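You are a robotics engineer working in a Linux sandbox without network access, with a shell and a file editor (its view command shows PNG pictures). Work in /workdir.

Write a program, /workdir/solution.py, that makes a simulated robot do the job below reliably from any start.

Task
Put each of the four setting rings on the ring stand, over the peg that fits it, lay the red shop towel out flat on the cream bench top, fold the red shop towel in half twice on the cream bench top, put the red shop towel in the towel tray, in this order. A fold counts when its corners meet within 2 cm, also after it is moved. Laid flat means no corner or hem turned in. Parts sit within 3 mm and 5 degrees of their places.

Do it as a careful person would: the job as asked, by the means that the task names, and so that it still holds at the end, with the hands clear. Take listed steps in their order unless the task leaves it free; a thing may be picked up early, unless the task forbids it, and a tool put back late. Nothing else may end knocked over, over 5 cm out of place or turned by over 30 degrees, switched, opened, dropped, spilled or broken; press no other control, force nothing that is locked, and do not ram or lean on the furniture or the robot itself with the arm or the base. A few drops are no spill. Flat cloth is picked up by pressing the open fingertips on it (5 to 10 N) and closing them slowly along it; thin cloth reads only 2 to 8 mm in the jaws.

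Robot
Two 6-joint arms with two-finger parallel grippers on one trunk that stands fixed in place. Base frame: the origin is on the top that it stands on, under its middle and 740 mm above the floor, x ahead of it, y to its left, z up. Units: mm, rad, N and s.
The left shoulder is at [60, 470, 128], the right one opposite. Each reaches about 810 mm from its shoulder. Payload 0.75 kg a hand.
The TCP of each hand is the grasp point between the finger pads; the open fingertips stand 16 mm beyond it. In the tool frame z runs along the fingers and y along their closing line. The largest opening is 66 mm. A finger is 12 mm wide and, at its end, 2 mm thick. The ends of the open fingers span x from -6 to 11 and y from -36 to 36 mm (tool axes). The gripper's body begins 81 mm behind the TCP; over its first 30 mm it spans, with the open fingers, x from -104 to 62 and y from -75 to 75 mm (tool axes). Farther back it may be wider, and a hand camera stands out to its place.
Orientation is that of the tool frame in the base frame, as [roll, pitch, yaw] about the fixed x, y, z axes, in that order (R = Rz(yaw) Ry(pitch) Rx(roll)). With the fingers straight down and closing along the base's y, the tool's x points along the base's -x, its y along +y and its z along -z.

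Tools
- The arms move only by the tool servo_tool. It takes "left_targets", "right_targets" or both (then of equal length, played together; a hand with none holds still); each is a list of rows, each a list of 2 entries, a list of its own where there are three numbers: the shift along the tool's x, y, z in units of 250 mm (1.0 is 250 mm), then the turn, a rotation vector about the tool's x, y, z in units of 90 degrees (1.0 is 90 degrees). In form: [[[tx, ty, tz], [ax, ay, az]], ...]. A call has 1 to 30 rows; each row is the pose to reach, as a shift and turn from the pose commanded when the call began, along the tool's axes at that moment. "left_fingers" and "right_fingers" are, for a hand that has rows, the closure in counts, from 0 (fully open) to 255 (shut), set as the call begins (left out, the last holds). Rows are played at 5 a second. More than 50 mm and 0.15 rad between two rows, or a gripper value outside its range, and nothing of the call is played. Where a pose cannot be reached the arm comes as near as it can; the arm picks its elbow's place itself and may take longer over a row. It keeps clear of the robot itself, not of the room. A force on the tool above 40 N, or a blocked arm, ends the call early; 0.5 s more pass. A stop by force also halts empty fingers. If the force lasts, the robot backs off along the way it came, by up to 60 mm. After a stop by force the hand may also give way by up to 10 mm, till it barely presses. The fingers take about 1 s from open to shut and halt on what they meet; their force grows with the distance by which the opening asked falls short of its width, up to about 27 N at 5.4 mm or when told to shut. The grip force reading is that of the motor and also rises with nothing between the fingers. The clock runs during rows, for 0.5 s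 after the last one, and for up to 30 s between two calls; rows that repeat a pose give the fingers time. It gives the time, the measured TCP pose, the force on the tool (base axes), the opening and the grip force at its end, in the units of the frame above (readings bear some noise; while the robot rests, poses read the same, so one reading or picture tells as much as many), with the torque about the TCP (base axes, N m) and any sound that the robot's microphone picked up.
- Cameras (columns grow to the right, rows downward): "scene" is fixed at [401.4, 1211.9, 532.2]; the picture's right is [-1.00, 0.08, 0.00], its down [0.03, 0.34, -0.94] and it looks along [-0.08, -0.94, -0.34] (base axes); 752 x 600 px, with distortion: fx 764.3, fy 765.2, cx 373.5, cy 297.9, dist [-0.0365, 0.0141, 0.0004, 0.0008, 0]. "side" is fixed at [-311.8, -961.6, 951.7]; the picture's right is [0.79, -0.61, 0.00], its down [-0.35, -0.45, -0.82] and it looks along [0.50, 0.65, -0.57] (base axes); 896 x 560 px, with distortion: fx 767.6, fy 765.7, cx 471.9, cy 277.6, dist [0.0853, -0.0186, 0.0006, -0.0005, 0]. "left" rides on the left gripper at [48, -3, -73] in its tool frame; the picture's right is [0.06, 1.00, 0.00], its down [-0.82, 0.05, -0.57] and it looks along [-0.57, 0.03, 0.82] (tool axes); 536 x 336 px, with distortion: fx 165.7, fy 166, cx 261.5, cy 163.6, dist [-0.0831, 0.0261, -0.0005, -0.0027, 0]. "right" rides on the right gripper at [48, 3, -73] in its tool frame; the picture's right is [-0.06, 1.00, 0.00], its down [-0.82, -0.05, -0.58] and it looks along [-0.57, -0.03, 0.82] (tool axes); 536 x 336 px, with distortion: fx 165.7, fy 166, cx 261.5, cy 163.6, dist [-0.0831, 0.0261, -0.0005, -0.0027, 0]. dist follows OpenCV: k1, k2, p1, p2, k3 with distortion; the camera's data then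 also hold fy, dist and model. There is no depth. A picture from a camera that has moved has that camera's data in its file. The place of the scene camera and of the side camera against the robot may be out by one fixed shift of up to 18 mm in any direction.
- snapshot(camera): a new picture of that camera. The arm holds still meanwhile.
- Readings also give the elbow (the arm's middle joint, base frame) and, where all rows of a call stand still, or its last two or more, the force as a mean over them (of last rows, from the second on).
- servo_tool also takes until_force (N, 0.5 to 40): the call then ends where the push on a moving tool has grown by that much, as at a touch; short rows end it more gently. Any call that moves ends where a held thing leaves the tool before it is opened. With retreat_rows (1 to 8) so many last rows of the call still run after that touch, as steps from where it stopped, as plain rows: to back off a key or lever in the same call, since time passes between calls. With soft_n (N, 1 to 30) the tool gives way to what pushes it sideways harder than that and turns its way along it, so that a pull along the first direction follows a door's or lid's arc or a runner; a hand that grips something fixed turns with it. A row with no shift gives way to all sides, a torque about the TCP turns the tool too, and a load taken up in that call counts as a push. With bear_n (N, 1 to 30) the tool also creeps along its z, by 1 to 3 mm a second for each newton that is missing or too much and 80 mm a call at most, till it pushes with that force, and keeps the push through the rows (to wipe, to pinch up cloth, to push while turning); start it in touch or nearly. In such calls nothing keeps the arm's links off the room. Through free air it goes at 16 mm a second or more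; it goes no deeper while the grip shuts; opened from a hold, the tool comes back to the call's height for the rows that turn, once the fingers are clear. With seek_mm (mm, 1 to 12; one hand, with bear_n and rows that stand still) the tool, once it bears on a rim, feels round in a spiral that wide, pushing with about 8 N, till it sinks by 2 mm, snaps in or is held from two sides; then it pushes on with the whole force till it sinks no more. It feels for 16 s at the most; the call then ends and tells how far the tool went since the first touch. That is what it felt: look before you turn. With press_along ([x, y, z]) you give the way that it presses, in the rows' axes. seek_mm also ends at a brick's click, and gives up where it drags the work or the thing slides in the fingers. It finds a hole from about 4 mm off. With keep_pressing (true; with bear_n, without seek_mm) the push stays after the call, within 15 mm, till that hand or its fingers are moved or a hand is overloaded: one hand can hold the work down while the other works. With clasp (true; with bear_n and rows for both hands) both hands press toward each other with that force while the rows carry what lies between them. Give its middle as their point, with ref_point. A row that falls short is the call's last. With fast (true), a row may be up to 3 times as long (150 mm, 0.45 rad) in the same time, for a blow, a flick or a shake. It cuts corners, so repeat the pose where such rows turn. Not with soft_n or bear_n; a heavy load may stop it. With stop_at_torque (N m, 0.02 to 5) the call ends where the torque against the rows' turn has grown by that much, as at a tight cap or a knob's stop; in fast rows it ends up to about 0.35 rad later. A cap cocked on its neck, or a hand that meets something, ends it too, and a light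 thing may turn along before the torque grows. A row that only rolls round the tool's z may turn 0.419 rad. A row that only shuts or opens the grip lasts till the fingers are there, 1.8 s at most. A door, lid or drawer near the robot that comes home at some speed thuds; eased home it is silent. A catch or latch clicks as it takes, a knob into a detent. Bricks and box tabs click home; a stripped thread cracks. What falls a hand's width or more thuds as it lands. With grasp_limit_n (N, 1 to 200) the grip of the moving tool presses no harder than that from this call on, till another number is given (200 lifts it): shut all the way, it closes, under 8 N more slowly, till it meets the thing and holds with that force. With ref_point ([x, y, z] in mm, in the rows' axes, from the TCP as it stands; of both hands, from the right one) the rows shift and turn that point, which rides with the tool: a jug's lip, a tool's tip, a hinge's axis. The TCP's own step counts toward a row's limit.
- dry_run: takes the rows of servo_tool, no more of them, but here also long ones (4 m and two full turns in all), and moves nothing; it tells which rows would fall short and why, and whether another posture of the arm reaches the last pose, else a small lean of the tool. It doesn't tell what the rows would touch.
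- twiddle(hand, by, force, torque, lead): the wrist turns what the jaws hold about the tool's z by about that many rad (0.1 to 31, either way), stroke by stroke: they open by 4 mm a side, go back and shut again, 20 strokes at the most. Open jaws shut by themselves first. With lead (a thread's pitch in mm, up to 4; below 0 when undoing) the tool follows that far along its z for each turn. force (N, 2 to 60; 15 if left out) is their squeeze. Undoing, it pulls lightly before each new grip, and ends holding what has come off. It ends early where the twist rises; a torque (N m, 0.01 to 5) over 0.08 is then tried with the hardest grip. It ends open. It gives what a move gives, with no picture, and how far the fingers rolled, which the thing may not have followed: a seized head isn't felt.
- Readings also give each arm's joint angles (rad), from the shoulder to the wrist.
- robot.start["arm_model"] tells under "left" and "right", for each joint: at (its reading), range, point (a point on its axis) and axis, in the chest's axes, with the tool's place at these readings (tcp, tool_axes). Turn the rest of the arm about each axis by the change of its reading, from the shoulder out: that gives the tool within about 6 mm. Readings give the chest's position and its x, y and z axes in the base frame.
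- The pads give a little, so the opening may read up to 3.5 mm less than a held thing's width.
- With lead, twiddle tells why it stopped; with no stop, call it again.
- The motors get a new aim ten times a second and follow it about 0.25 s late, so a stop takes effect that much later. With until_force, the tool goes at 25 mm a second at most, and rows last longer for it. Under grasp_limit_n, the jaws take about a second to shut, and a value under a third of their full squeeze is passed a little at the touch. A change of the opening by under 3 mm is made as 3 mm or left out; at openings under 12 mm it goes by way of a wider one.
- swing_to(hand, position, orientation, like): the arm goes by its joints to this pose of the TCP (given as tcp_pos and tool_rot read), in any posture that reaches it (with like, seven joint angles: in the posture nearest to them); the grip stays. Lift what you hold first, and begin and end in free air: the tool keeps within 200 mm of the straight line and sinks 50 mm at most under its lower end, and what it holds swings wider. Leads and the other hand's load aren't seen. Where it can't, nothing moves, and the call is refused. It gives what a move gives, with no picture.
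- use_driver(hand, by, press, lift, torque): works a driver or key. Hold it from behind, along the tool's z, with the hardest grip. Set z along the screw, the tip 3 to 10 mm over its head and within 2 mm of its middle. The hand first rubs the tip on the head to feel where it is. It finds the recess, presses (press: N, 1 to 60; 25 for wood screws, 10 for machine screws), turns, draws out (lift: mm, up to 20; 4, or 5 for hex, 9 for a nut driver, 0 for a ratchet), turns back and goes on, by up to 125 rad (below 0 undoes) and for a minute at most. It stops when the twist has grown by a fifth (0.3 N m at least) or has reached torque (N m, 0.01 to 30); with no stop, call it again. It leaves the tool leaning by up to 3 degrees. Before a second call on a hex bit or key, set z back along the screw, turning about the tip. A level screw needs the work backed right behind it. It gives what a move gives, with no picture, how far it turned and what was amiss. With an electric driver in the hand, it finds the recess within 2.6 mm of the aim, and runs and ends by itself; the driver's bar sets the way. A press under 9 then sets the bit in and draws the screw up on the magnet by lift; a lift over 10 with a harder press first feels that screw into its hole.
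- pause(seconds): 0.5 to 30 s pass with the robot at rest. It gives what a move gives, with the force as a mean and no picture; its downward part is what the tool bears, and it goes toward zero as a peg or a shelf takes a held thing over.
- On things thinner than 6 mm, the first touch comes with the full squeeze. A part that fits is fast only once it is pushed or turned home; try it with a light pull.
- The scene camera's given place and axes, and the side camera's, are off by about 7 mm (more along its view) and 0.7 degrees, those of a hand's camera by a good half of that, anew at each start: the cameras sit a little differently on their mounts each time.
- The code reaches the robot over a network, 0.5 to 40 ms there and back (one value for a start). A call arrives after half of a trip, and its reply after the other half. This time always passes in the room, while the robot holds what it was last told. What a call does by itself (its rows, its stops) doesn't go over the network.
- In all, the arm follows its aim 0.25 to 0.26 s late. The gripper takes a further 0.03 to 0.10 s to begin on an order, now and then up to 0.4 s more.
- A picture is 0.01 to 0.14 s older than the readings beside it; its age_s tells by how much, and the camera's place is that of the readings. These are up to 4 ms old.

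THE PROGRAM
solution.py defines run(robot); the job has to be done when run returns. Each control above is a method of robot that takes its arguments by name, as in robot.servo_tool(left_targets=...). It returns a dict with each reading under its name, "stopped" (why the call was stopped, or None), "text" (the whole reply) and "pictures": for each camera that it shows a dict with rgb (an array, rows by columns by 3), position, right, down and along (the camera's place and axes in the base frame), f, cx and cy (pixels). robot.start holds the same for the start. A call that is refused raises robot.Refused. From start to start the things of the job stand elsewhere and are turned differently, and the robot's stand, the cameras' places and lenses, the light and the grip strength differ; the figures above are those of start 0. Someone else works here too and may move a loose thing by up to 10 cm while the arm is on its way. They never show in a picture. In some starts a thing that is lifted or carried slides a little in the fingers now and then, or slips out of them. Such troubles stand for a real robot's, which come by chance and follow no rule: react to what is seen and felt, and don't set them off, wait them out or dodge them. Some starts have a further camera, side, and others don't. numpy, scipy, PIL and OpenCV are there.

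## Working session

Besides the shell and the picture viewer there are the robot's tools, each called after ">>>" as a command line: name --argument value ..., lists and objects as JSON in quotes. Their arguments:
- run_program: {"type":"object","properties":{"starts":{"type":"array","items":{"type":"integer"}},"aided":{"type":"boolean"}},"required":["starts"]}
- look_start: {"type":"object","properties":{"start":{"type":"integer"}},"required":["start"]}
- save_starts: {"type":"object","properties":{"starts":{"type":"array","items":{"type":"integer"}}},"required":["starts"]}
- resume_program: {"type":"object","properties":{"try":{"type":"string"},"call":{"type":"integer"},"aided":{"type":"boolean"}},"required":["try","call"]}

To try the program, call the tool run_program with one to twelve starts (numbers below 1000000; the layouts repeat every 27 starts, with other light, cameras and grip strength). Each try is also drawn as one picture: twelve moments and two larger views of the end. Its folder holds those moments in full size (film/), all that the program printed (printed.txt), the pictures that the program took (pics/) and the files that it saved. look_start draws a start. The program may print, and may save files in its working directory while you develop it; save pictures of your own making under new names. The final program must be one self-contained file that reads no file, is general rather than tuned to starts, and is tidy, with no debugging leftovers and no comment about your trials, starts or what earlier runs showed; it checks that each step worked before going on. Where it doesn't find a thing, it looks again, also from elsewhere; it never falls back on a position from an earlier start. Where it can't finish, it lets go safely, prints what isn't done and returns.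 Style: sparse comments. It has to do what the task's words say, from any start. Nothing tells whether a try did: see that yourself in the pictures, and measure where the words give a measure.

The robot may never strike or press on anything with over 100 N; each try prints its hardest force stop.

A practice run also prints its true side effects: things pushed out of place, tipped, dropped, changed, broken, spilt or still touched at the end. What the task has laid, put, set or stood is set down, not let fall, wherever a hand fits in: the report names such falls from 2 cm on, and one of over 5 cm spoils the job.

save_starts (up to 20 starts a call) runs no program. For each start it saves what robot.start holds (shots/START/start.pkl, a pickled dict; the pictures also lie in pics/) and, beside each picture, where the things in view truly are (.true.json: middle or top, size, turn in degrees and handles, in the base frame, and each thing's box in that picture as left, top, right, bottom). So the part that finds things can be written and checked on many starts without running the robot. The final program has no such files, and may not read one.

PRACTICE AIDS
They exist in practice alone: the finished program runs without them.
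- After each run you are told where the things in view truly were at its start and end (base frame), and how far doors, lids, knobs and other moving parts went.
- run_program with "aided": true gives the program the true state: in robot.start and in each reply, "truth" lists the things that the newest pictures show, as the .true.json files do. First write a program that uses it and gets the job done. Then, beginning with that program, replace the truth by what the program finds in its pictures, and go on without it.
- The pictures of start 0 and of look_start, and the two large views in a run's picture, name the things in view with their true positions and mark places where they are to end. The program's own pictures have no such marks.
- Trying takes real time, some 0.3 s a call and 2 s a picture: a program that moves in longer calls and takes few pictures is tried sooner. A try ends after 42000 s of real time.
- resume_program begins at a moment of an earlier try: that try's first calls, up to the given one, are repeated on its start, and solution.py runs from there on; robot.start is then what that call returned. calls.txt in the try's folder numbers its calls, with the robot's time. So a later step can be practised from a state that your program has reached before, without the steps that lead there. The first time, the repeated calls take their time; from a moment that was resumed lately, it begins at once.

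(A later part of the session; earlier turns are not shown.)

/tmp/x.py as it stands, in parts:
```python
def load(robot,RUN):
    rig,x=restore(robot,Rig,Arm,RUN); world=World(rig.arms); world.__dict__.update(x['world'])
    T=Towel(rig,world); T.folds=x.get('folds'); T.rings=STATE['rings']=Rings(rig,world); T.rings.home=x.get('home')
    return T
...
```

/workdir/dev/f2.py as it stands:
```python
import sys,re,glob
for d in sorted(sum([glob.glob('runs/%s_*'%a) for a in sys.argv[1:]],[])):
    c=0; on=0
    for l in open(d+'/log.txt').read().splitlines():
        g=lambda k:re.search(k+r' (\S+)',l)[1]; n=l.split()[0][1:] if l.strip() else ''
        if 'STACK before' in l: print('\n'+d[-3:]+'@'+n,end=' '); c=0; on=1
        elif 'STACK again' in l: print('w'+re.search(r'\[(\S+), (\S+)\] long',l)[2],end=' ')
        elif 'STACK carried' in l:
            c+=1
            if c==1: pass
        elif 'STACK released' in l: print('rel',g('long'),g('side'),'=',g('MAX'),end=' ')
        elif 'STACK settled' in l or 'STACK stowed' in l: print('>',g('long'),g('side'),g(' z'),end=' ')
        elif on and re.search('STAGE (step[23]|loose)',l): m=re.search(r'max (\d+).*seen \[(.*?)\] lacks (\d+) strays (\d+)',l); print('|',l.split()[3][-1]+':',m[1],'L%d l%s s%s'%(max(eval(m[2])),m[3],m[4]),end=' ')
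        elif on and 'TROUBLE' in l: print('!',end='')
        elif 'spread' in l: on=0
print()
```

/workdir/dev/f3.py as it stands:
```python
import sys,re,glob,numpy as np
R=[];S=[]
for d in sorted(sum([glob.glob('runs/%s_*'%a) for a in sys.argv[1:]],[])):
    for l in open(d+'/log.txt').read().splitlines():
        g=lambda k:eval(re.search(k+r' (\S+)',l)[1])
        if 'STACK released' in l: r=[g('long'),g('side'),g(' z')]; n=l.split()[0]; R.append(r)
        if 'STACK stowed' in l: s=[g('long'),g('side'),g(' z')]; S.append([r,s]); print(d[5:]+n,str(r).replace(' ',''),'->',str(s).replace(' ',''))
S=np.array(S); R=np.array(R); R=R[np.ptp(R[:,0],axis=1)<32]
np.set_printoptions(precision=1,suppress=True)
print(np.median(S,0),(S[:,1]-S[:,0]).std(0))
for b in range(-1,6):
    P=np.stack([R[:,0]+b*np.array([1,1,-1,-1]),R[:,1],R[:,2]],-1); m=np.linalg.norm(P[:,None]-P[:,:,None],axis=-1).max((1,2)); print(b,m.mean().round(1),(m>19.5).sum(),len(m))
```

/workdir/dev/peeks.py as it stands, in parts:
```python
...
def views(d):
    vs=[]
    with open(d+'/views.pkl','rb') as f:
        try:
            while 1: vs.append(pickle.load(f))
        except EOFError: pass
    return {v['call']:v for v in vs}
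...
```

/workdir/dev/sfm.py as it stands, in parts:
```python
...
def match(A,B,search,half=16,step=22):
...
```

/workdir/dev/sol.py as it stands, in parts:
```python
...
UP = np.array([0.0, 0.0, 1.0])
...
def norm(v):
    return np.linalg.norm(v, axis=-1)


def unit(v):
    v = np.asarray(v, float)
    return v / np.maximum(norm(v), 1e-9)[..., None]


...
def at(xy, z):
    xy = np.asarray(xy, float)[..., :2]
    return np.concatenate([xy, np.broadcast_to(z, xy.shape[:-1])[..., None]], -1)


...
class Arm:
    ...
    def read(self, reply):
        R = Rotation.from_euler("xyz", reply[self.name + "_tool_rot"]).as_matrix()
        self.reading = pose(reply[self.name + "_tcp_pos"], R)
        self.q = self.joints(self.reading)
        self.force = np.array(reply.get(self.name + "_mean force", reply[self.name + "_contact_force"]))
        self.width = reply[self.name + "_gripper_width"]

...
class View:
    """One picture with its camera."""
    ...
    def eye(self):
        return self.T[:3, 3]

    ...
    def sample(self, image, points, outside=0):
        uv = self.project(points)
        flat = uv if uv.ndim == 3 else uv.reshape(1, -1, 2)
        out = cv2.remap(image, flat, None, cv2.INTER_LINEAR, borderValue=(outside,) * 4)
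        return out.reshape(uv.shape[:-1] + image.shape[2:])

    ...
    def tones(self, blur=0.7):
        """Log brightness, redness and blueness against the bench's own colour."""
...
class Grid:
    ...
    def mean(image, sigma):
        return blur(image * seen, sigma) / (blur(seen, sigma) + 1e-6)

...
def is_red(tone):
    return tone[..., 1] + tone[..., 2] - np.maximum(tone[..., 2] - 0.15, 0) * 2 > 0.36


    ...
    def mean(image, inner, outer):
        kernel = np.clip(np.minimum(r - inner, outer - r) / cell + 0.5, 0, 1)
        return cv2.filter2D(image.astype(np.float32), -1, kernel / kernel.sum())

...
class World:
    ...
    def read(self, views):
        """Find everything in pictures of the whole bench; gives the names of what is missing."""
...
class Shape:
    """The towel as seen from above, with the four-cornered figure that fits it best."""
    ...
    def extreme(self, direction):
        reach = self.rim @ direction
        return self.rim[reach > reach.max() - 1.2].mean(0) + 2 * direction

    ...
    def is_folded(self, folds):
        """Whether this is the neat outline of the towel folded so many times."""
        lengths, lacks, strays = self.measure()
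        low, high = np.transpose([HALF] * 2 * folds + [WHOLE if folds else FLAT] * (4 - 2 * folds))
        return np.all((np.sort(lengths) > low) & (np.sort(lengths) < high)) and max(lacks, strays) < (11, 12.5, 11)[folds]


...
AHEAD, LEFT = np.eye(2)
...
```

```bash
cd /workdir; python3 dev/f2.py 161; python3 dev/f3.py 161 | tail -14; grep -h -E "STAGE (flat|step1)" runs/161_*/log.txt | cut -d'|' -f1,2 | sed 's/STAGE//; s/open//' | cut -c1-130; grep -E "TROUBLE|FAILED|CRASH" runs/161_*/log.txt | sed 's/.*start//; s/.log.txt//' | cut -c1-120
```

```text
737@476 w4.3 rel [-7,2,3,1] [4,-1,1,-5] = 12 | 2: 13 L161 l7 s4 > [-3,1,2,1] [2,-1,2,-4] [5,7,10,11] | 3: 9 L161 l3 s3 
738@434 w4.3 rel [-9,3,5,1] [-13,-14,14,14] = 30 | 2: 31 L184 l24 s29 
738@756 w3.6 rel [-7,6,3,-3] [2,2,-2,-2] = 13 | 2: 19 L159 l5 s3 > [-4,4,3,-4] [1,2,-3,0] [5,7,7,22] | 3: 17 L164 l8 s7 
739@540 w4.2 rel [-8,1,5,2] [-3,9,-2,-4] = 15 | 2: 17 L158 l4 s3 > [-7,0,4,2] [-5,7,-2,-1] [5,15,17,23] | 3: 21 L162 l3 s2 
740@670 w3.8 rel [-4,4,0,-1] [2,5,-3,-4] = 10 | 2: 19 L163 l8 s5 > [0,3,-1,-2] [1,5,-4,-3] [5,6,11,21] | 3: 17 L161 l5 s4 
742@501 w3.7 rel [-10,2,7,2] [0,0,1,0] = 17 | 2: 17 L160 l7 s5 > [-3,1,3,0] [1,-1,0,0] [5,7,8,10] | 3: 7 L163 l6 s4 
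749@1243 w4.2 rel [-6,6,3,-4] [0,2,-2,-1] = 12 | 2: 14 L157 l4 s4 > [-2,4,2,-3] [-1,1,-3,2] [5,8,8,19] | 3: 14 L162 l3 s2 
750@576 w4.5 rel [-6,3,5,-2] [-1,-1,0,2] = 11 | 2: 14 L156 l5 s3 > [-2,2,3,-3] [-3,-1,1,3] [6,6,8,18] | 3: 14 L161 l4 s2 
751@1391 w4.2 rel [-9,1,6,1] [0,0,2,-3] = 15 | 2: 15 L161 l8 s5 > [-3,0,3,1] [-1,0,2,-1] [5,8,8,13] | 3: 9 L161 l5 s3 
752@408 w4.5 rel [-8,5,4,-1] [4,0,-1,-4] = 14 | 2: 14 L164 l9 s7 > [-5,2,1,2] [2,0,-1,0] [5,7,9,11] | 3: 10 L161 l3 s3 
753@655 w3.8 rel [-9,5,7,-2] [2,-1,0,-1] = 16 | 2: 17 L159 l7 s4 > [-5,2,3,-1] [1,-1,0,1] [5,8,10,18] | 3: 14 L165 l6 s3 
754@509 w3.3 rel [-15,12,10,-7] [-5,8,4,-8] = 30 | 2: 30 L168 l14 s17 
754@663 !
754@677 w3.3 rel [-16,8,13,-5] [-3,8,4,-9] = 30 | 2: 30 L173 l20 s23 
754@835 w4.1 rel [-8,1,4,4] [-13,-14,14,14] = 29 | 2: 31 L181 l26 s27 
754@1233 w3.7 rel [-6,2,7,-3] [7,1,-1,-7] = 15 | 2: 22 L162 l11 s9 > [-2,2,3,-4] [4,1,-1,-5] [5,8,9,24] | 3: 21 L164 l6 s4 
755@598 w4.0 rel [-8,2,7,-2] [-2,0,5,-3] = 16 | 2: 17 L162 l9 s7 > [-4,2,3,0] [-2,0,3,0] [5,6,10,21] | 3: 17 L163 l5 s2 
  [ 1.   2.5  4.  13.5]]

 [[-3.   2.   3.  -0.5]
  [ 1.   0.  -0.5  0. ]
  [ 5.   7.   9.  18.5]]] [[1.4 0.9 1.4 1.4]
 [1.  0.6 0.8 1.1]
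 [0.7 1.  1.3 0.8]]
-1 20.8 5 16
0 20.0 5 16
1 19.4 7 16
2 19.3 7 16
3 19.6 7 16
4 20.4 8 16
5 21.6 10 16
[457 738s]  flat near [305, 313, 312, 305] max 442  0.98 | seen [308, 317, 313, 306] lacks 6 strays 4 area 1.026 
[476 766s]  step1 near [9, 5, 5, 9] max 319  0.50 | seen [158, 311, 155, 314] lacks 4 strays 4 area 0.525 
[415 647s]  flat near [309, 309, 315, 312] max 443  0.99 | seen [310, 313, 309, 305] lacks 2 strays 4 area 1.019 
[434 679s]  step1 near [6, 6, 11, 11] max 322  0.50 | seen [158, 316, 155, 310] lacks 7 strays 3 area 0.523 
[737 1120s]  flat near [310, 310, 310, 310] max 442  1.00 | seen [312, 311, 312, 313] lacks 5 strays 3 area 1.034 
[756 1152s]  step1 near [14, 5, 5, 14] max 318  0.51 | seen [156, 312, 153, 314] lacks 5 strays 2 area 0.518 
[521 797s]  flat near [305, 305, 305, 306] max 435  0.98 | seen [311, 309, 310, 313] lacks 11 strays 8 area 1.017 
[540 828s]  step1 near [8, 12, 12, 8] max 311  0.50 | seen [153, 308, 156, 318] lacks 9 strays 6 area 0.515 
[651 956s]  flat near [302, 305, 306, 302] max 437  0.99 | seen [310, 317, 307, 306] lacks 8 strays 10 area 1.015 
[670 990s]  step1 near [8, 8, 12, 12] max 317  0.52 | seen [157, 314, 159, 315] lacks 6 strays 3 area 0.529 
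[482 761s]  flat near [307, 307, 313, 311] max 441  0.99 | seen [311, 313, 312, 307] lacks 4 strays 2 area 1.027 
[501 793s]  step1 near [2, 2, 1, 1] max 315  0.50 | seen [158, 314, 156, 315] lacks 5 strays 2 area 0.527 
[1224 1685s]  flat near [310, 313, 308, 308] max 442  1.00 | seen [313, 316, 312, 310] lacks 10 strays 4 area 1.035 
[1243 1719s]  step1 near [12, 2, 2, 12] max 316  0.52 | seen [157, 313, 154, 315] lacks 8 strays 4 area 0.522 
[557 778s]  flat near [309, 315, 308, 308] max 443  1.00 | seen [313, 313, 307, 315] lacks 9 strays 3 area 1.031 
[576 810s]  step1 near [12, 2, 2, 12] max 316  0.52 | seen [155, 313, 154, 314] lacks 6 strays 4 area 0.517 
[1372 1945s]  flat near [310, 311, 311, 310] max 444  1.00 | seen [311, 315, 310, 314] lacks 4 strays 3 area 1.032 
[1391 1980s]  step1 near [3, 9, 9, 3] max 316  0.51 | seen [159, 311, 157, 316] lacks 4 strays 2 area 0.529 
[389 558s]  flat near [307, 309, 315, 307] max 441  1.00 | seen [309, 310, 313, 313] lacks 6 strays 3 area 1.031 
[408 591s]  step1 near [4, 9, 9, 4] max 318  0.50 | seen [156, 315, 158, 313] lacks 5 strays 4 area 0.526 
[636 923s]  flat near [307, 308, 311, 307] max 441  0.98 | seen [308, 306, 311, 314] lacks 5 strays 3 area 1.018 
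[655 956s]  step1 near [10, 10, 11, 11] max 315  0.49 | seen [153, 311, 155, 313] lacks 6 strays 4 area 0.513 
[490 809s]  flat near [312, 301, 301, 307] max 438  0.97 | seen [314, 313, 303, 304] lacks 5 strays 4 area 1.009 
[509 843s]  step1 near [4, 4, 4, 4] max 316  0.52 | seen [154, 314, 155, 311] lacks 6 strays 3 area 0.517 
[644 1076s]  flat near [308, 308, 308, 308] max 441  0.99 | seen [312, 309, 309, 314] lacks 7 strays 4 area 1.022 
[663 1109s]  step1 near [5, 5, 14, 14] max 320  0.51 | seen [159, 313, 157, 314] lacks 5 strays 3 area 0.526 
[677 1134s]  step1 near [8, 8, 11, 11] max 309  0.50 | seen [155, 300, 156, 304] lacks 6 strays 3 area 0.501 
[816 1390s]  flat near [305, 309, 309, 305] max 441  0.99 | seen [309, 310, 306, 307] lacks 6 strays 5 area 1.010 
[835 1424s]  step1 near [11, 5, 5, 11] max 317  0.50 | seen [158, 312, 156, 311] lacks 8 strays 4 area 0.521 
[1214 1979s]  flat near [307, 308, 309, 307] max 439  1.00 | seen [313, 313, 308, 307] lacks 6 strays 5 area 1.018 
[1233 2014s]  step1 near [10, 10, 15, 15] max 313  0.51 | seen [158, 311, 153, 314] lacks 7 strays 4 area 0.518 
[579 821s]  flat near [311, 311, 311, 311] max 443  1.00 | seen [307, 315, 312, 316] lacks 4 strays 4 area 1.036 
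[598 854s]  step1 near [6, 6, 9, 9] max 315  0.50 | seen [154, 316, 159, 317] lacks 5 strays 4 area 0.529 
737:[415 676s] TROUBLE the fingers didn't catch the towel
738:[76 99s] TROUBLE missed the tiny ring
738:[288 427s] TROUBLE the fingers didn't catch the towel
740:[325 503s] TROUBLE the fingers didn't catch the towel
742:[70 91s] TROUBLE the tiny ring has moved
742:[353 562s] TROUBLE the fingers didn't catch the towel
749:[93 129s] TROUBLE stopped in row 13 (left hand): the held thing left the tool; the commanded pose is now the measure
749:[453 698s] TROUBLE the fingers didn't catch the towel
749:[895 1234s] TROUBLE stopped in row 4 (right hand): the held thing left the tool; the commanded pose is now the measu
751:[836 1235s] TROUBLE the fingers didn't catch the towel
751:[948 1406s] TROUBLE the fingers didn't catch the towel
752:[175 261s] TROUBLE stopped in row 9 (left hand): the held thing left the tool; the commanded pose is now the measure
753:[76 101s] TROUBLE missed the tiny ring
754:[190 304s] TROUBLE the large ring doesn't go on its peg
754:[378 624s] TROUBLE the fingers didn't catch the towel
754:[671 1127s] TROUBLE the fingers didn't catch the towel
754:[975 1690s] TROUBLE stopped in row 4 (left hand): the held thing left the tool; the commanded pose is now the measur
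```

```bash
cd /workdir && cat > dev/f4.py <<'EOF'
import sys,re,glob,numpy as np
for d in sorted(sum([glob.glob('runs/%s_*'%a) for a in sys.argv[1:]],[])):
    o=None; ops=[]; cs=''
    for l in open(d+'/log.txt').read().splitlines():
        if ' OP ' in l: ops.append(l.split(' OP ')[1].split()[0][0]+(''.join('+' if float(v)>0 else '-' for v in re.findall(r'-?\d+\.?\d*',l.split(' OP ')[1])[2:4]) if 'uncurl' in l else ''))
        if 'CORNERS' in l: cs=l.split('CORNERS')[1].split()
        if 'STAGE' not in l: continue
        C=np.array(eval(l.split('|')[-1]))
        if 'flat' in l:
            k=np.argsort(C[:,1]); (rn,rf),(ln,lf)=[sorted(j,key=lambda k:C[k,0]) for j in (k[:2],k[2:])]; o=[rn,rf,lf,ln]
            print('\n'+d[-3:],l.split()[0],' '.join(ops[-5:]).ljust(18),' '.join(cs[k].ljust(8) for k in o) if cs else '',end=' '); ops=[]
        print(str(C[o,2].tolist()).replace(' ','').ljust(13),end='')
print()
EOF
python3 dev/f4.py 161 159 158 147
```

```text
540 [415 r p s              .4/1/1   .8/1/2   .10/8/5  .10/1/3  [1,1,8,1]    [2,1,1,1]    [2,2,1,2]    
540 [548 r p s              B5/10/5  .8/1/3   .12/1/2  .6/1/1   [10,1,1,1]   [11,1,1,2]   [1,2,3,5]    [5,7,11,12]  
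541 [583 f p f p s          B4/10/3  .3/2/2   .3/1/1   .8/1/2   [10,2,1,1]   [12,1,1,1]   [1,2,4,11]   [5,7,10,16]  
542 [418 p p p s s          .2/3/4   .2/5/2   .8/4/3   .5/1/4   [3,5,4,1]    [4,1,1,4]    [1,1,3,5]    [5,6,8,11]   
543 [1238 f p f p s          .9/1/-2  .1/1/1   B6/11/5  .2/1/1   [1,1,11,1]   [4,1,1,1]    [1,2,3,4]    [5,7,8,13]   
544 [416 p p p s            .3/2/5   .7/7/4   .6/1/3   .5/3/2   [2,7,1,3]    [4,1,3,5]    [2,7,8,9]    [6,12,12,14] 
545 [1227 s f p p s          .7/3/3   .3/1/2   .1/1/2   .5/1/1   [3,1,1,1]    [4,1,1,2]    [1,2,5,5]    [5,6,10,11]  
546 [1515 p f p p s          .10/4/4  .8/1/2   .4/1/3   .5/1/2   [4,1,1,1]    [6,1,5,5]    [1,3,4,5]    [5,7,11,11]  
547 [422 p p s              A13/1/1  .8/5/3   B13/5/1  .8/1/2   [1,5,5,1]    [3,1,1,1]    [1,3,4,5]    [5,7,9,10]   
548 [375 p s                .9/1/1   .2/3/0   .3/1/2   .6/1/-1  [1,3,1,1]    [3,1,4,5]    [3,1,4,5]    [1,3,6,7]    
548 [913 p f p f p          B12/4/4  .0/6/1   .6/3/2   A14/1/1  [4,6,3,1]    [4,1,1,3]    [1,5,5,8]    [6,10,12,13] 
549 [555 p s                .6/1/3   .8/1/2   .6/1/2   .8/1/1   [1,1,1,1]    [3,1,2,4]    [3,1,7,5]    
549 [830 p p p f p          .8/5/3   A20/1/0  .9/1/1   .5/5/3   [5,1,1,5]    [10,8,5,7]   [1,1,4,10]   [5,5,9,15]   
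551 [1347 f p r p s          .6/1/2   .7/1/5   .4/2/5   .3/2/1   [1,1,2,2]    [4,5,1,1]    [1,1,1,3]    
551 [1740 p f f p s          .5/1/2   .5/1/2   .8/1/1   .3/1/1   [1,1,1,1]    [3,3,8,9]    [1,2,18,17]  [6,9,31,13]  
552 [601 f p f p s          .5/3/2   .0/3/2   .2/1/2   .4/7/3   [3,3,1,7]    [6,1,1,9]    [1,2,4,11]   [5,7,8,17]   
523 [474 u+- f u++ p s      .2/4/2   .4/4/1   .5/2/1   .1/8/2   [4,4,2,8]    [11,1,1,11]  [3,6,6,12]   [8,10,11,17] 
526 [214 p s                .7/1/2   .7/1/2   .3/1/3   .9/5/4   [1,1,1,5]    [2,1,2,5]    [1,3,5,9]    
526 [374 p p s              .6/1/2   .5/1/1   .3/1/3   .6/2/3   [1,1,1,2]    [2,1,4,6]    [3,1,6,7]    [1,1,5,7]    [5,6,10,11]  
534 [350 u-+ u-+ p s s      .5/1/2   .10/5/4  .4/7/4   .1/4/2   [1,5,7,4]    [4,2,1,8]    [4,1,2,8]    
534 [543 r r p s s          .3/4/3   .8/1/3   .4/4/3   .5/1/0   [4,1,4,1]    [5,1,4,1]    [1,1,2,2]    
550 [386 f u+- p p f        .3/5/3   .0/1/3   .1/1/3   B6/18/5  [5,1,1,18]   [9,9,2,18]   [9,9,2,18]   [9,9,1,18]   [9,9,1,18]   [2,6,18,28]  [10,13,15,25]
553 [340 f u-+ p u++ u-+    .5/2/4   .7/2/2   .3/9/6   .8/8/7   [2,2,9,8]    [2,1,1,10]   [1,2,4,14]   [5,6,7,19]   
561 [478 s f p s s          .8/6/4   .8/6/2   .4/1/4   .3/1/1   [6,6,1,1]    [10,1,10,11] [1,4,11,3]   
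577 [251 p p u++            .9/1/-0  .3/1/3   .4/7/4   .6/5/3   [1,1,7,5]    [3,1,1,13]   [1,1,2,12]   [5,6,9,19]   
577 [636 p s u++ s s        .1/1/3   .1/9/4   .5/3/4   .1/1/2   [1,9,3,1]    [1,1,1,5]    [7,7,7,12]   [8,11,12,15] 
580 [237 p p s              .6/7/3   .10/3/2  .5/4/1   .6/1/2   [7,3,4,1]    [6,1,2,2]    [1,2,3,4]    [5,6,8,10]   
580 [495 p s                .5/1/0   .6/1/3   .5/1/1   .8/6/3   [1,1,1,6]    [3,1,1,8]    [1,3,4,11]   [5,7,8,20]   
604 [441 f p s u++ u+-      .3/2/1   .6/4/3   .5/7/7   .1/3/2   [2,4,7,3]    [6,1,1,10]   [1,1,1,1]    
607 [255 p u-- s s          .6/2/2   .9/1/2   .7/1/3   .5/2/3   [2,1,1,2]    [3,1,2,3]    [1,3,5,6]    [5,7,10,11]  
607 [570 r p s s            .5/1/2   .5/8/4   B9/16/5  .0/1/0   [1,8,16,1]   [1,1,1,2]    [1,1,1,4]    [5,5,6,9]    
615 [294 p f u-+ p s        .9/1/2   B12/4/3  .5/5/2   B2/10/5  [1,4,5,10]   [3,1,1,10]   [1,1,4,15]   [5,6,9,18]   
615 [545 p u++ s            .3/3/1   .8/6/4   .3/1/3   .8/1/3   [3,6,1,1]    [6,1,1,5]    [5,1,2,6]    [1,4,10,11]  
631 [296 p p u-- s          .1/1/2   .5/5/2   .2/3/3   .3/3/2   [1,5,3,3]    [5,1,1,4]    [1,3,3,6]    [1,3,3,7]    [5,8,9,14]   
634 [279 p p f p p          .9/3/2   B7/10/3  .2/4/3   .4/3/1   [3,10,4,3]   [4,1,1,7]    [1,3,5,8]    [1,3,5,8]    
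642 [287 p p p u+- s        .9/1/1   .7/5/3   .5/1/1   .1/1/1   [1,5,1,1]    [3,1,1,2]    [3,6,4,6]    [2,6,4,6]    
658 [277 p s                .4/2/1   .2/6/4   .2/2/3   .0/1/2   [2,6,2,1]    [4,1,1,2]    [1,1,2,7]    [1,1,2,7]    [5,6,8,11]   
658 [517 r p s              .4/1/1   .3/1/2   .2/1/4   .2/4/1   [1,1,1,4]    [2,1,1,5]    [1,1,3,8]    [1,1,3,9]    [5,5,7,14]   
661 [486 p s p u-- s        .4/1/2   .7/1/3   .4/4/2   .9/4/4   [1,1,4,4]    [2,1,1,5]    [1,1,3,8]    [1,1,3,8]    [5,7,8,13]   
669 [211 p s                .5/2/2   .6/1/2   .3/1/3   .3/1/1   [2,1,1,1]    [4,1,4,5]    [4,1,4,6]    [1,3,15,12]  [1,3,15,12]  [5,8,15,16]  
669 [507 r p u+- s s        .7/1/3   .9/6/5   .6/1/3   .3/1/1   [1,6,1,1]    [2,1,2,3]    [1,3,6,6]    [1,4,6,7]    [5,9,11,11]  
685 [233 p p s              .2/3/4   .0/1/3   .3/9/2   .4/1/-1  [3,1,9,1]    [4,1,1,10]   [1,3,1,8]    [1,3,1,9]    
685 [459 p p u-- u++ s      .2/7/4   .4/3/-0  .2/6/4   .2/2/2   [7,3,6,2]    [16,1,1,10]  [1,8,8,14]   [1,8,8,14]   
688 [213 p s                .4/3/2   .5/1/2   .2/1/4   .4/1/1   [3,1,1,1]    [5,1,1,4]    [5,1,1,4]    [1,2,4,8]    [1,3,4,8]    [5,7,8,12]   
688 [562 p p f p s          .6/1/2   .5/1/1   .5/7/3   .2/1/2   [1,1,7,1]    [3,2,1,5]    [1,1,4,11]   [1,1,4,11]   [5,6,8,14]   
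712 [291 p p p u-+ s        .4/1/0   .3/1/1   .5/1/2   .2/8/4   [1,1,1,8]    [2,1,2,11]   [1,3,6,13]   [2,3,6,15]   [5,6,10,20]  
715 [212 p s                .7/1/2   .6/2/1   .3/1/2   .10/2/-2 [1,2,1,2]    [3,1,1,4]    [1,3,4,10]   [1,3,4,10]   [5,7,8,13]   
737 [457 p p p p            .3/1/1   .3/1/1   .6/1/2   .2/1/3   [1,1,1,1]    [2,1,2,3]    [1,3,5,6]    [5,7,10,11]  
738 [415 p s                .6/2/3   .10/1/1  .3/1/1   .8/1/2   [2,1,1,1]    [4,1,1,4]    [2,2,5,6]    
738 [737 f u-+ u-+ p s      .4/2/3   .9/1/2   .6/6/4   B3/10/4  [2,1,6,10]   [4,2,1,13]   [2,1,4,17]   [5,7,7,22]   
739 [521 p f p u+- u+-      .4/1/3   .6/5/4   .3/9/4   .1/2/1   [1,5,9,2]    [20,9,1,6]   [3,11,12,16] [5,15,17,23] 
740 [651 s s s f p          B7/11/5  .10/1/2  .3/1/4   B5/10/2  [11,1,1,10]  [11,5,6,11]  [1,1,7,17]   [5,6,11,21]  
742 [482 p p f p s          .2/1/1   .2/9/5   .6/3/2   .6/1/4   [1,9,3,1]    [2,1,1,2]    [1,1,1,5]    [5,7,8,10]   
749 [1224 u++ s u-+ s s      .7/1/1   .2/1/2   .4/7/2   .5/9/6   [1,1,7,9]    [2,1,1,10]   [1,4,4,13]   [5,8,8,19]   
750 [557 u-+ u-+ p u-+ s    .1/1/-1  .11/1/2  .5/7/4   .6/8/6   [1,1,7,8]    [3,2,1,10]   [1,1,3,14]   [6,6,8,18]   
751 [1372 s f u++ p s        .3/9/2   .4/3/2   .2/5/1   .3/1/2   [9,3,5,1]    [9,1,1,3]    [1,3,2,7]    [5,8,8,13]   
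752 [389 p u-- s            .5/4/4   .2/1/2   .6/2/4   .4/2/2   [4,1,2,2]    [5,1,1,4]    [1,3,4,6]    [5,7,9,11]   
753 [636 u-- u-- p u++ s    .1/8/4   .2/4/2   .4/7/5   .2/4/3   [8,4,7,4]    [12,2,1,10]  [1,4,5,13]   [5,8,10,18]  
754 [490 p p p f p          .6/3/2   .8/3/2   .10/2/3  .3/1/2   [3,3,2,1]    [3,1,5,5]    [1,3,6,3]    
754 [644 r p u+- s          .3/4/1   .3/3/1   .6/3/2   .10/1/4  [4,3,3,1]    [4,1,1,3]    [6,1,1,1]    [1,1,2,1]    
754 [816 r p p s            .7/2/3   .10/1/1  .12/1/3  .4/9/5   [2,1,1,9]    [4,1,1,8]    [4,4,6,13]   
754 [1214 f u++ u++ p u--    .7/1/2   .2/1/4   .7/6/2   B4/11/4  [1,1,6,11]   [4,2,1,16]   [1,1,1,18]   [5,8,9,24]   
755 [579 u-+ f u++ p s      B1/11/3  .5/1/2   B10/10/4 .3/6/4   [11,1,10,6]  [13,9,1,10]  [1,2,6,16]   [5,6,10,21]  
```

```bash
cd /workdir && sed -n 1,99p dev/dbg.py | cut -c1-260; sed -n 1,30p dev/xlib.py | cut -c1-260; ls runs/161_start754 | head -50; ls runs/161_start754 | wc -l
```

```text
import sys, os, pickle, time, cv2, numpy as np
np.set_printoptions(precision=2,suppress=True,linewidth=220)
STATE={'t0':0,'robot':None,'n':0,'truth':None,'t':0,'views':0}
def _f(a):
    if isinstance(a,(float,np.floating)): return '%.2f'%a
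    return str(a)
def dbg(*a):
    with open('log.txt','a') as f: print('[%d %.0fs]'%(STATE['n'],STATE['t']),*[_f(x) for x in a],file=f)
def truth(name=None):
    T=STATE.setdefault('things',{})
    return T if name is None else T.get(name)
def _note(r):
    if 'time' in r: STATE['t0']=STATE['t']; STATE['t']=r['time']
    for t in r.get('truth') or []:
        STATE.setdefault('things',{})[t['name']+('_top' if 'top' in t else '')]=t
class Spy:
    def __init__(s,robot): s.r=robot; s.start=robot.start; s.Refused=robot.Refused; _note(robot.start); STATE['robot']=s
    def __getattr__(s,n):
        def f(**k):
            r=getattr(s.r,n)(**k); STATE['n']+=1; _note(r); STATE['last']=r; _text(n,r); return r
        return f
def dbg_view(v):
    v.call=STATE['n']; v.truth=dict(truth())
    d=dict(call=v.call,hand=v.arm.name,q=v.q,T=v.T,tool=v.tool,K=v.K,dist=v.dist,width=v.width,truth=v.truth,t=STATE['t'],png=cv2.imencode('.png',v.rgb[...,::-1])[1])
    with open('views.pkl','ab') as f: pickle.dump(d,f)
def save(name,obj): pickle.dump(obj,open(name+'.pkl','wb'))
def show(name,img):
    img=np.asarray(img)
    if img.dtype!=np.uint8: img=np.clip(img*255,0,255).astype(np.uint8)
    cv2.imwrite('%04d_%s.png'%(STATE['n'],name),img[...,::-1] if img.ndim==3 else img)
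def snap(*cams):
    for c in cams: STATE['robot'].snapshot(camera=c)
def checkpoint(rig,**extra):
    d=dict(arms={h:dict(a.__dict__) for h,a in rig.arms.items()},n=STATE['n'],things=STATE.get('things'),extra=extra)
    save('ck_%d'%STATE['n'],d); save('ck_last',d); dbg('checkpoint',STATE['n'],time.strftime('%H:%M:%S'))
def restore(robot,Rig,Arm,path):
    import glob
    d=pickle.load(open('/workdir/runs/'+path+'.pkl','rb'))
    STATE['things']=d['things'] or {}
    robot=Spy(robot); STATE['n']=d['n']
    rig=Rig.__new__(Rig); rig.robot=robot; rig.stopped=None; rig.time=0; rig.arms={}
    for h,x in d['arms'].items(): a=Arm.__new__(Arm); a.__dict__.update(x); rig.arms[h]=a
    return rig,d['extra']
def towel():
    t=truth('red shop towel'); return {k:t[k] for k in t if k not in('name','box')}
def corners():
    t=truth('red shop towel'); return np.array(t['own_corners']) if t else np.zeros((4,3))
def dbg_shape(s,tone):
    if STATE.get('robot') is None: return
    C=corners(); t=truth('red shop towel') or {}
    dbg('shape area %.2f'%s.area,'len',[int(x.length) for x in s.sides],'bow',[int(x.bow) for x in s.sides],'corners',s.corners.round().astype(int).tolist(),'| true',C.astype(int).tolist(),t.get('lies_open'),t.get('top_z'))
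    im=np.clip(np.exp(tone[...,:1]+np.stack([tone[...,1]*2-tone[...,2],-tone[...,1]-tone[...,2],tone[...,2]*2-tone[...,1]],-1)/3)*190,0,255).astype(np.uint8)
    im=np.ascontiguousarray(im); px=lambda p: tuple(np.round((np.array(p)[1::-1]-s.grid.low[::-1])/s.grid.cell).astype(int).tolist())
    for c in s.corners: cv2.circle(im,px(c),3,(0,0,255),1)
    for c in C: cv2.circle(im,px(c),2,(0,255,0),-1)
    j,i=px(s.centre); im=cv2.copyMakeBorder(im,170,170,170,170,0)[i:i+340,j:j+340]
    show('shape',im[::-1,::-1])
def dbg_pinch(what,rig,poses):
    for h,T in poses.items():
        a=rig.arms[h]; tip=lambda T:T[:3,3]+16*T[:3,2]; d=tip(a.true)-tip(T)
        dbg(' ',what,h,'at',tip(T)[:2].round(),'err',d.round(1),'closing %.1f'%(d@T[:3,1]),'lean %.2f'%np.arccos(-T[2,2]),'F',a.force[2],'w',a.width)
def dbg_keep(t,what):
    checkpoint(t.rig,world=t.world.__dict__,place=t.place,what=what)
def dbg_snap(what):
    r=STATE['robot'].snapshot(camera='scene'); p=r['pictures']['scene']
    show(what,np.ascontiguousarray(p['rgb'][30:430,176:576])); dbg('  '+what,corners().astype(int).tolist())
def VARIANT():
    return int(os.getcwd().split('start')[-1])

def _text(n,r):
    import re
    L=[l for l in r.get('text','').splitlines() if l.strip() and not re.match(r'(time|left_\w+|right_\w+|chest \w+|left_joint angles|right_joint angles|left_mean force|right_mean force|truth)\b',l)]
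    if L and n!='snapshot':
        with open('text.txt','a') as f: print('[%d]'%STATE['n'],n,' | '.join(L)[:500],file=f)

def dbg_stray(a,options):
    if 'bear_n' not in options and a.strayed(): dbg('STRAYED',a.name,((a.q-a.command)*1000).round(),'q',a.q,'F',a.force)
def dbg_snap(what,cam='scene'):
    r=STATE['robot'].snapshot(camera=cam); p=r['pictures'][cam]
    im=p['rgb'][30:430,176:576] if cam=='scene' else p['rgb'][60:460,300:700]
    show(what,np.ascontiguousarray(im)); dbg('  '+what,corners().astype(int).tolist())
def MINE():
    return os.getcwd().split('/')[-1]
def dbg_snap(what,cam='scene'):
    if cam not in STATE['robot'].start['pictures']: cam='scene'
    r=STATE['robot'].snapshot(camera=cam); p=r['pictures'][cam]
    if cam=='scene': im=p['rgb'][30:430,176:576]
    else:
        c=corners().mean(0)-p['position']; z=c@p['along']; u=int(p['cx']+p['f']*(c@p['right'])/z); v=int(p['cy']+p['f']*(c@p['down'])/z)-20
        im=cv2.resize(cv2.copyMakeBorder(p['rgb'],100,100,100,100,0)[v:v+200,u:u+200],None,fx=2,fy=2,interpolation=cv2.INTER_CUBIC)
    show(what,np.ascontiguousarray(im)); dbg('  '+what,corners().astype(int).tolist())
def NEXT():
    L=open('/tmp/queue.txt').read().splitlines(); open('/tmp/queue.txt','w').write('\n'.join(L[1:])+'\n'); dbg('VARIANT',L[0]); return eval('dict(%s)'%L[0])
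def dbg_begin(robot):
    dbg('begin',time.strftime('%H:%M:%S')); return Spy(robot)
def dbg_keep(t,what,rings=None):
    if rings is not None: STATE['rings']=rings
    r=STATE.get('rings')
    dbg('KEEP',what); checkpoint(t.rig,world=t.world.__dict__,folds=t.folds,what=what,home=None if r is None else r.home)
def load(robot,RUN):
    rig,x=restore(robot,Rig,Arm,RUN); world=World(rig.arms); world.__dict__.update(x['world'])
    T=Towel(rig,world); T.folds=x.get('folds'); T.rings=STATE['rings']=Rings(rig,world); T.rings.home=x.get('home')
    return T
run0=run
def run(robot):
    import traceback
    try: run0(robot)
    except Exception: dbg('CRASH',traceback.format_exc()); print('crash')
def quick(robot):
    robot=dbg_begin(robot); rig=Rig(robot); world=World(rig.arms); rings,T=Rings(rig,world),Towel(rig,world)
    get_bearings(rig,world); dbg_keep(T,'aside',rings); return T
def cstate(shape):
    """for each true corner: its box corner, kind, inward displacement, z"""
    C=corners(); B=shape.box(); out=[]
    for c in C:
        b=B[norm(B-c[:2]).argmin()]; d=norm(b-c[:2])
        out.append((b,'B' if c[2]>3 and (d>11 or c[2]>9) else 'A' if d>13 else '.',int(d),int(c[2])))
    return out
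def cstr(S): return ' '.join('%s%d/%d'%s[1:] for s in S)
def zoom(T,p,out,tag,turns=(0,)):
    h='left' if out[1]>0 else 'right'; arm=T.arms[h]; T.park([OTHER[h]])
    for lean,z,turn in [(-0.2,45,0)]+[(0.75,28,t) for t in turns]:
        for extra in (0,0.4,-0.4,0.8,-0.8,1.2,-1.2):
            hd=bearing(-out)+turn+extra; G=tip_pose(at(p-(25 if lean>0 else -25)*way(hd),z),attitude(hd,lean))
            if arm.reaches(G,595) and T.room(G,66)>6: break
        else: continue
        T.rig.travel({h:G},floor=90,widths={h:OPEN}); dbg_hand(tag,h,at(p,4),60,3)
    T.withdraw([h])
def report(T,centre,tag):
0298_shape.png
0306_hang1.png
0309_flung.png
0312_shape.png
0317_shape.png
0326_hang2.png
0329_flung.png
0336_shape.png
0345_hang1.png
0348_flung.png
0351_shape.png
0353_shape.png
0360_hang2.png
0363_flung.png
0370_shape.png
0384_shape.png
0393_hang3.png
0396_flung.png
0408_shape.png
0417_hang3.png
0420_flung.png
0432_shape.png
0441_hang3.png
0444_flung.png
0451_shape.png
0457_shape.png
0466_hang3.png
0469_flung.png
0481_shape.png
0484_shape.png
0490_shape.png
0501_hang5.png
0509_shape.png
0526_hang5.png
0535_shape.png
0543_hang1.png
0546_flung.png
0549_shape.png
0554_shape.png
0563_hang2.png
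0566_flung.png
0573_shape.png
0582_hang3.png
0585_flung.png
0597_shape.png
0603_shape.png
0607_n.png
0609_n.png
0613_n.png
0615_n.png
208
```

```bash
cd /workdir && cat > dev/h0.py <<'EOF'
import sys,re,glob,pickle,numpy as np
sys.path.insert(0,'dev')
D=[]
for d in sorted(sum([glob.glob('runs/%s_*'%a) for a in sys.argv[1:]],[])):
    V=[]; f=open(d+'/views.pkl','rb')
    while 1:
        try: V.append(pickle.load(f))
        except EOFError: break
    w=pickle.load(open(d+'/ck_last.pkl','rb'))['extra']['world']
    for l in open(d+'/log.txt').read().splitlines():
        m=re.match(r'\[(\d+) \S+ STAGE (\w+)',l)
        if not m: continue
        n=int(m[1]); k={'flat':6,'step3':1}.get(m[2],2)
        vs=[dict(v,truth=None) for v in V if v['call']<=n][-k:]
        D.append(dict(name=d[5:8]+'_'+d[-3:]+'@%d'%n,what=m[2],views=vs,C=np.array(eval(l.split('|')[-1]),float),low=w['low'],high=w['high']))
pickle.dump(D,open('/tmp/hd.pkl','wb')); print(len(D))
EOF
python3 dev/h0.py 147 158 159 161
cat > dev/h1.py <<'EOF'
import sys,pickle,types; sys.path.insert(0,'/workdir/dev')
from sol import *
def mk(d):
    v=View.__new__(View); v.rgb=cv2.imdecode(d['png'],1)[...,::-1].copy(); v.K,v.dist,v.T,v.tool,v.width,v.bench=d['K'],d['dist'],d['T'],d['tool'],d['width'],None; return v
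D=pickle.load(open('/tmp/hd.pkl','rb'))
def shape(e):
    z={'step2':5,'loose':5,'step3':9}.get(e['what'],2); c=e['C'].mean(0)[:2]
    return Shape([mk(v) for v in e['views']],types.SimpleNamespace(low=np.maximum(e['low'],c-260),high=np.minimum(e['high'],c+260)),z)
def rise(s,corner):
    rim=s.rim[norm(s.rim-corner)<20]
    view=max(s.views,key=lambda v:(corner[1]-v.eye[1])*np.sign(corner[1]-s.centre[1])/v.eye[2]-0.002*abs(corner[0]-v.eye[0]))
    heights=np.arange(-6,40,0.5)
    red=is_red(view.sample(view.tones(0.5),at(rim,0)[:,None]+heights[:,None]*UP))
    return heights[red.any(0)].max(initial=-6), norm(corner-view.eye[:2])/view.eye[2]
if __name__=='__main__':
    out=[]
    for e in D:
        if e['what'] not in sys.argv[1:]: continue
        s=shape(e); C=e['C']
        if e['what']=='flat':
            for c in s.corners: out.append((C[norm(C[:,:2]-c).argmin(),2],*rise(s,c)))
        elif s.is_folded(2):
            c=s.extreme(unit([-1,1])); print(e['name'],'ztop',C[:,2].max(),'max3d %.0f'%norm(C[:,None]-C).max(),'est %.1f tan %.2f'%rise(s,c))
    if out:
        o=np.array(out)
        for z in np.unique(o[:,0]): print(z,np.sort(o[o[:,0]==z,1]) if z>3 else np.percentile(o[o[:,0]==z,1],[0,10,50,90,100]))
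        print(o[:,2].mean())
EOF
python3 dev/h1.py flat; python3 dev/h1.py step2 loose | sort -k3 -n
```

```text
257
1.0 [-1.   0.5  5.  10.5 15. ]
2.0 [ 1.    2.65  6.5  12.   15.5 ]
3.0 [ 0.5   1.15  5.25 10.55 12.5 ]
4.0 [ 1.5  3.   3.5  4.   4.   4.5  5.   6.   6.5  7.5  8.   8.5  8.5  8.5  9.5  9.5 12.5 13.  15. ]
5.0 [ 0.5  1.   1.5  3.5  6.5  7.   7.   7.   8.   9.5 10.  10.  13.5 15.5]
6.0 [ 3.   3.5  4.5  5.   5.5  5.5  6.   9.5 13.5 15.  17.5]
7.0 [ 4.   4.5  4.5  5.5  5.5  6.5  7.   9.  10.  14.  15.5]
8.0 [ 7.5 10.5 10.5 10.5 15.  16.  16.5]
9.0 [ 6.   6.   6.5  7.   8.5 11.  13.5 15.5]
10.0 [ 6.5  6.5  9.  13.5 16.5 19.  21. ]
11.0 [ 8.  10.5 13.  13. ]
16.0 [16.5]
18.0 [20.]
1.7812262700281392
147_543@1285 ztop 4.0 max3d 11 est 14.0 tan 0.93
158_580@284 ztop 4.0 max3d 15 est 10.5 tan 0.94
158_607@617 ztop 4.0 max3d 19 est 7.0 tan 0.97
147_540@595 ztop 5.0 max3d 13 est 9.0 tan 0.95
147_542@465 ztop 5.0 max3d 16 est 13.5 tan 0.96
147_545@1274 ztop 5.0 max3d 17 est 9.5 tan 0.95
147_546@1562 ztop 5.0 max3d 16 est 6.5 tan 0.99
147_547@469 ztop 5.0 max3d 12 est 9.0 tan 0.95
161_742@527 ztop 5.0 max3d 17 est 8.5 tan 0.96
158_607@302 ztop 6.0 max3d 16 est 8.5 tan 0.93
159_631@341 ztop 6.0 max3d 20 est 11.5 tan 0.92
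159_669@552 ztop 6.0 max3d 21 est 10.0 tan 1.03
161_737@502 ztop 6.0 max3d 13 est 13.5 tan 0.93
161_752@434 ztop 6.0 max3d 14 est 10.5 tan 0.97
159_631@354 ztop 7.0 max3d 19 est 12.0 tan 0.96
159_658@322 ztop 7.0 max3d 20 est 8.5 tan 0.96
159_658@335 ztop 7.0 max3d 19 est 8.0 tan 1.01
159_669@565 ztop 7.0 max3d 20 est 10.0 tan 1.02
161_751@1417 ztop 7.0 max3d 15 est 10.5 tan 0.99
147_548@960 ztop 8.0 max3d 21 est 8.5 tan 0.99
159_634@324 ztop 8.0 max3d 18 est 9.5 tan 1.01
159_658@562 ztop 8.0 max3d 18 est 8.0 tan 0.96
159_661@531 ztop 8.0 max3d 18 est 10.0 tan 0.99
159_661@544 ztop 8.0 max3d 18 est 11.5 tan 1.00
159_688@272 ztop 8.0 max3d 18 est 12.5 tan 0.95
159_688@285 ztop 8.0 max3d 18 est 10.5 tan 0.99
147_544@463 ztop 9.0 max3d 14 est 11.5 tan 0.92
159_658@575 ztop 9.0 max3d 17 est 7.0 tan 1.02
147_549@877 ztop 10.0 max3d 40 est 6.5 tan 0.95
159_715@257 ztop 10.0 max3d 15 est 14.0 tan 0.96
159_715@270 ztop 10.0 max3d 13 est 16.0 tan 1.00
147_541@630 ztop 11.0 max3d 16 est 10.5 tan 0.95
147_552@648 ztop 11.0 max3d 18 est 14.5 tan 0.95
158_580@542 ztop 11.0 max3d 14 est 14.0 tan 0.93
159_688@607 ztop 11.0 max3d 12 est 8.5 tan 0.96
159_688@620 ztop 11.0 max3d 12 est 13.0 tan 0.98
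158_523@521 ztop 12.0 max3d 14 est 13.5 tan 0.93
158_577@298 ztop 12.0 max3d 24 est 15.0 tan 0.91
159_712@336 ztop 13.0 max3d 15 est 11.5 tan 0.96
161_749@1269 ztop 13.0 max3d 14 est 15.0 tan 0.97
161_753@681 ztop 13.0 max3d 17 est 11.0 tan 0.94
158_553@387 ztop 14.0 max3d 15 est 14.5 tan 0.98
161_750@602 ztop 14.0 max3d 14 est 12.0 tan 0.95
158_615@341 ztop 15.0 max3d 20 est 17.0 tan 1.00
159_669@270 ztop 15.0 max3d 19 est 15.5 tan 0.97
159_669@283 ztop 15.0 max3d 19 est 14.0 tan 1.01
159_712@349 ztop 15.0 max3d 17 est 12.5 tan 0.98
161_739@566 ztop 16.0 max3d 17 est 23.0 tan 0.95
161_755@624 ztop 16.0 max3d 17 est 17.0 tan 0.98
161_738@782 ztop 17.0 max3d 19 est 10.0 tan 0.96
161_740@696 ztop 17.0 max3d 19 est 20.5 tan 0.97
147_551@1787 ztop 18.0 max3d 25 est 26.0 tan 0.85
158_550@475 ztop 28.0 max3d 28 est 21.5 tan 0.92
```

```bash
cd /workdir && cat > dev/h2.py <<'EOF'
from h1 import *
def profile(s,corner):
    side=s.side(np.sign(corner[1]-s.centre[1])*LEFT)
    view=max(s.views,key=lambda v:(corner-v.eye[:2])@side.out/v.eye[2]-0.002*abs(corner[0]-v.eye[0]))
    rim=s.rim[(side.t>-12)]; d=norm(rim-corner)
    heights=np.arange(-10,40,0.5)
    red=is_red(view.sample(view.tones(0.5),at(rim,0)[:,None]+heights[:,None]*UP))
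    h=red.sum(1)*0.5-10
    return h[d<15].max()-np.percentile(h[(d>25)&(d<90)],30)
out=[]
for e in D:
    if e['what'] not in sys.argv[1:]: continue
    s=shape(e); C=e['C']
    if e['what']=='flat':
        for c in s.corners: out.append((C[norm(C[:,:2]-c).argmin(),2],profile(s,c)))
    elif s.is_folded(2):
        c=s.extreme(unit([-1,1])); print(e['name'],'ztop',C[:,2].max(),'max3d %.0f'%norm(C[:,None]-C).max(),'est %.1f'%profile(s,c))
if out:
    o=np.array(out)
    for z in np.unique(o[:,0]): print(z,np.sort(o[o[:,0]==z,1]) if z>3 else np.percentile(o[o[:,0]==z,1],[0,10,50,90,100]))
EOF
python3 dev/h2.py flat; python3 dev/h2.py step2 loose | sort -k3 -n | awk '{print $3,$5,$7}' | paste - - - - -
```

```text
1.0 [-4.  -1.5  1.   6.5 10.5]
2.0 [-4.3   0.    2.    6.49  8.5 ]
3.0 [-2.5  -0.56  1.25  6.05  7.  ]
4.0 [-0.5  -0.3   0.5   0.5   0.5   0.55  1.    1.2   2.    2.5   3.    3.    3.    4.    5.    5.5   5.5   7.    8.  ]
5.0 [ 1.   2.   2.5  3.   3.   3.   3.2  4.   4.   4.7  7.   7.5  7.5 10.5]
6.0 [1.05 1.5  2.5  3.5  3.5  3.5  3.5  5.   6.5  8.   9.  ]
7.0 [2.   2.5  2.7  3.   3.05 3.5  4.   5.   5.   7.   7.5 ]
8.0 [5.   5.05 6.   6.   6.5  7.2  8.5 ]
9.0 [ 5.   5.   5.   6.   6.   7.   7.5 10. ]
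10.0 [ 5.    5.05  5.5   7.5   8.2   8.2  12.  ]
11.0 [ 6.5   9.55 10.5  10.5 ]
16.0 [1.]
18.0 [17.5]
4.0 11 5.0	4.0 15 0.0	4.0 19 0.5	5.0 13 -0.5	5.0 16 6.0
5.0 17 3.5	5.0 16 3.0	5.0 12 2.5	5.0 17 4.0	6.0 16 3.0
6.0 20 7.0	6.0 21 1.5	6.0 13 -0.5	6.0 14 4.0	7.0 19 7.0
7.0 20 3.5	7.0 19 4.5	7.0 20 1.5	7.0 15 3.5	8.0 21 1.7
8.0 18 5.0	8.0 18 -1.0	8.0 18 5.0	8.0 18 5.5	8.0 18 5.5
8.0 18 6.0	9.0 14 5.0	9.0 17 0.7	10.0 40 0.5	10.0 15 6.0
10.0 13 8.5	11.0 16 7.5	11.0 18 6.5	11.0 14 7.0	11.0 12 2.2
11.0 12 3.0	12.0 14 6.0	12.0 24 11.2	13.0 15 6.2	13.0 14 6.5
13.0 17 6.1	14.0 15 8.0	14.0 14 2.5	15.0 20 13.1	15.0 19 10.5
15.0 19 8.0	15.0 17 7.5	16.0 17 14.4	16.0 17 10.7	17.0 19 6.0
17.0 19 12.5	18.0 25 16.5	28.0 28 15.5		
```

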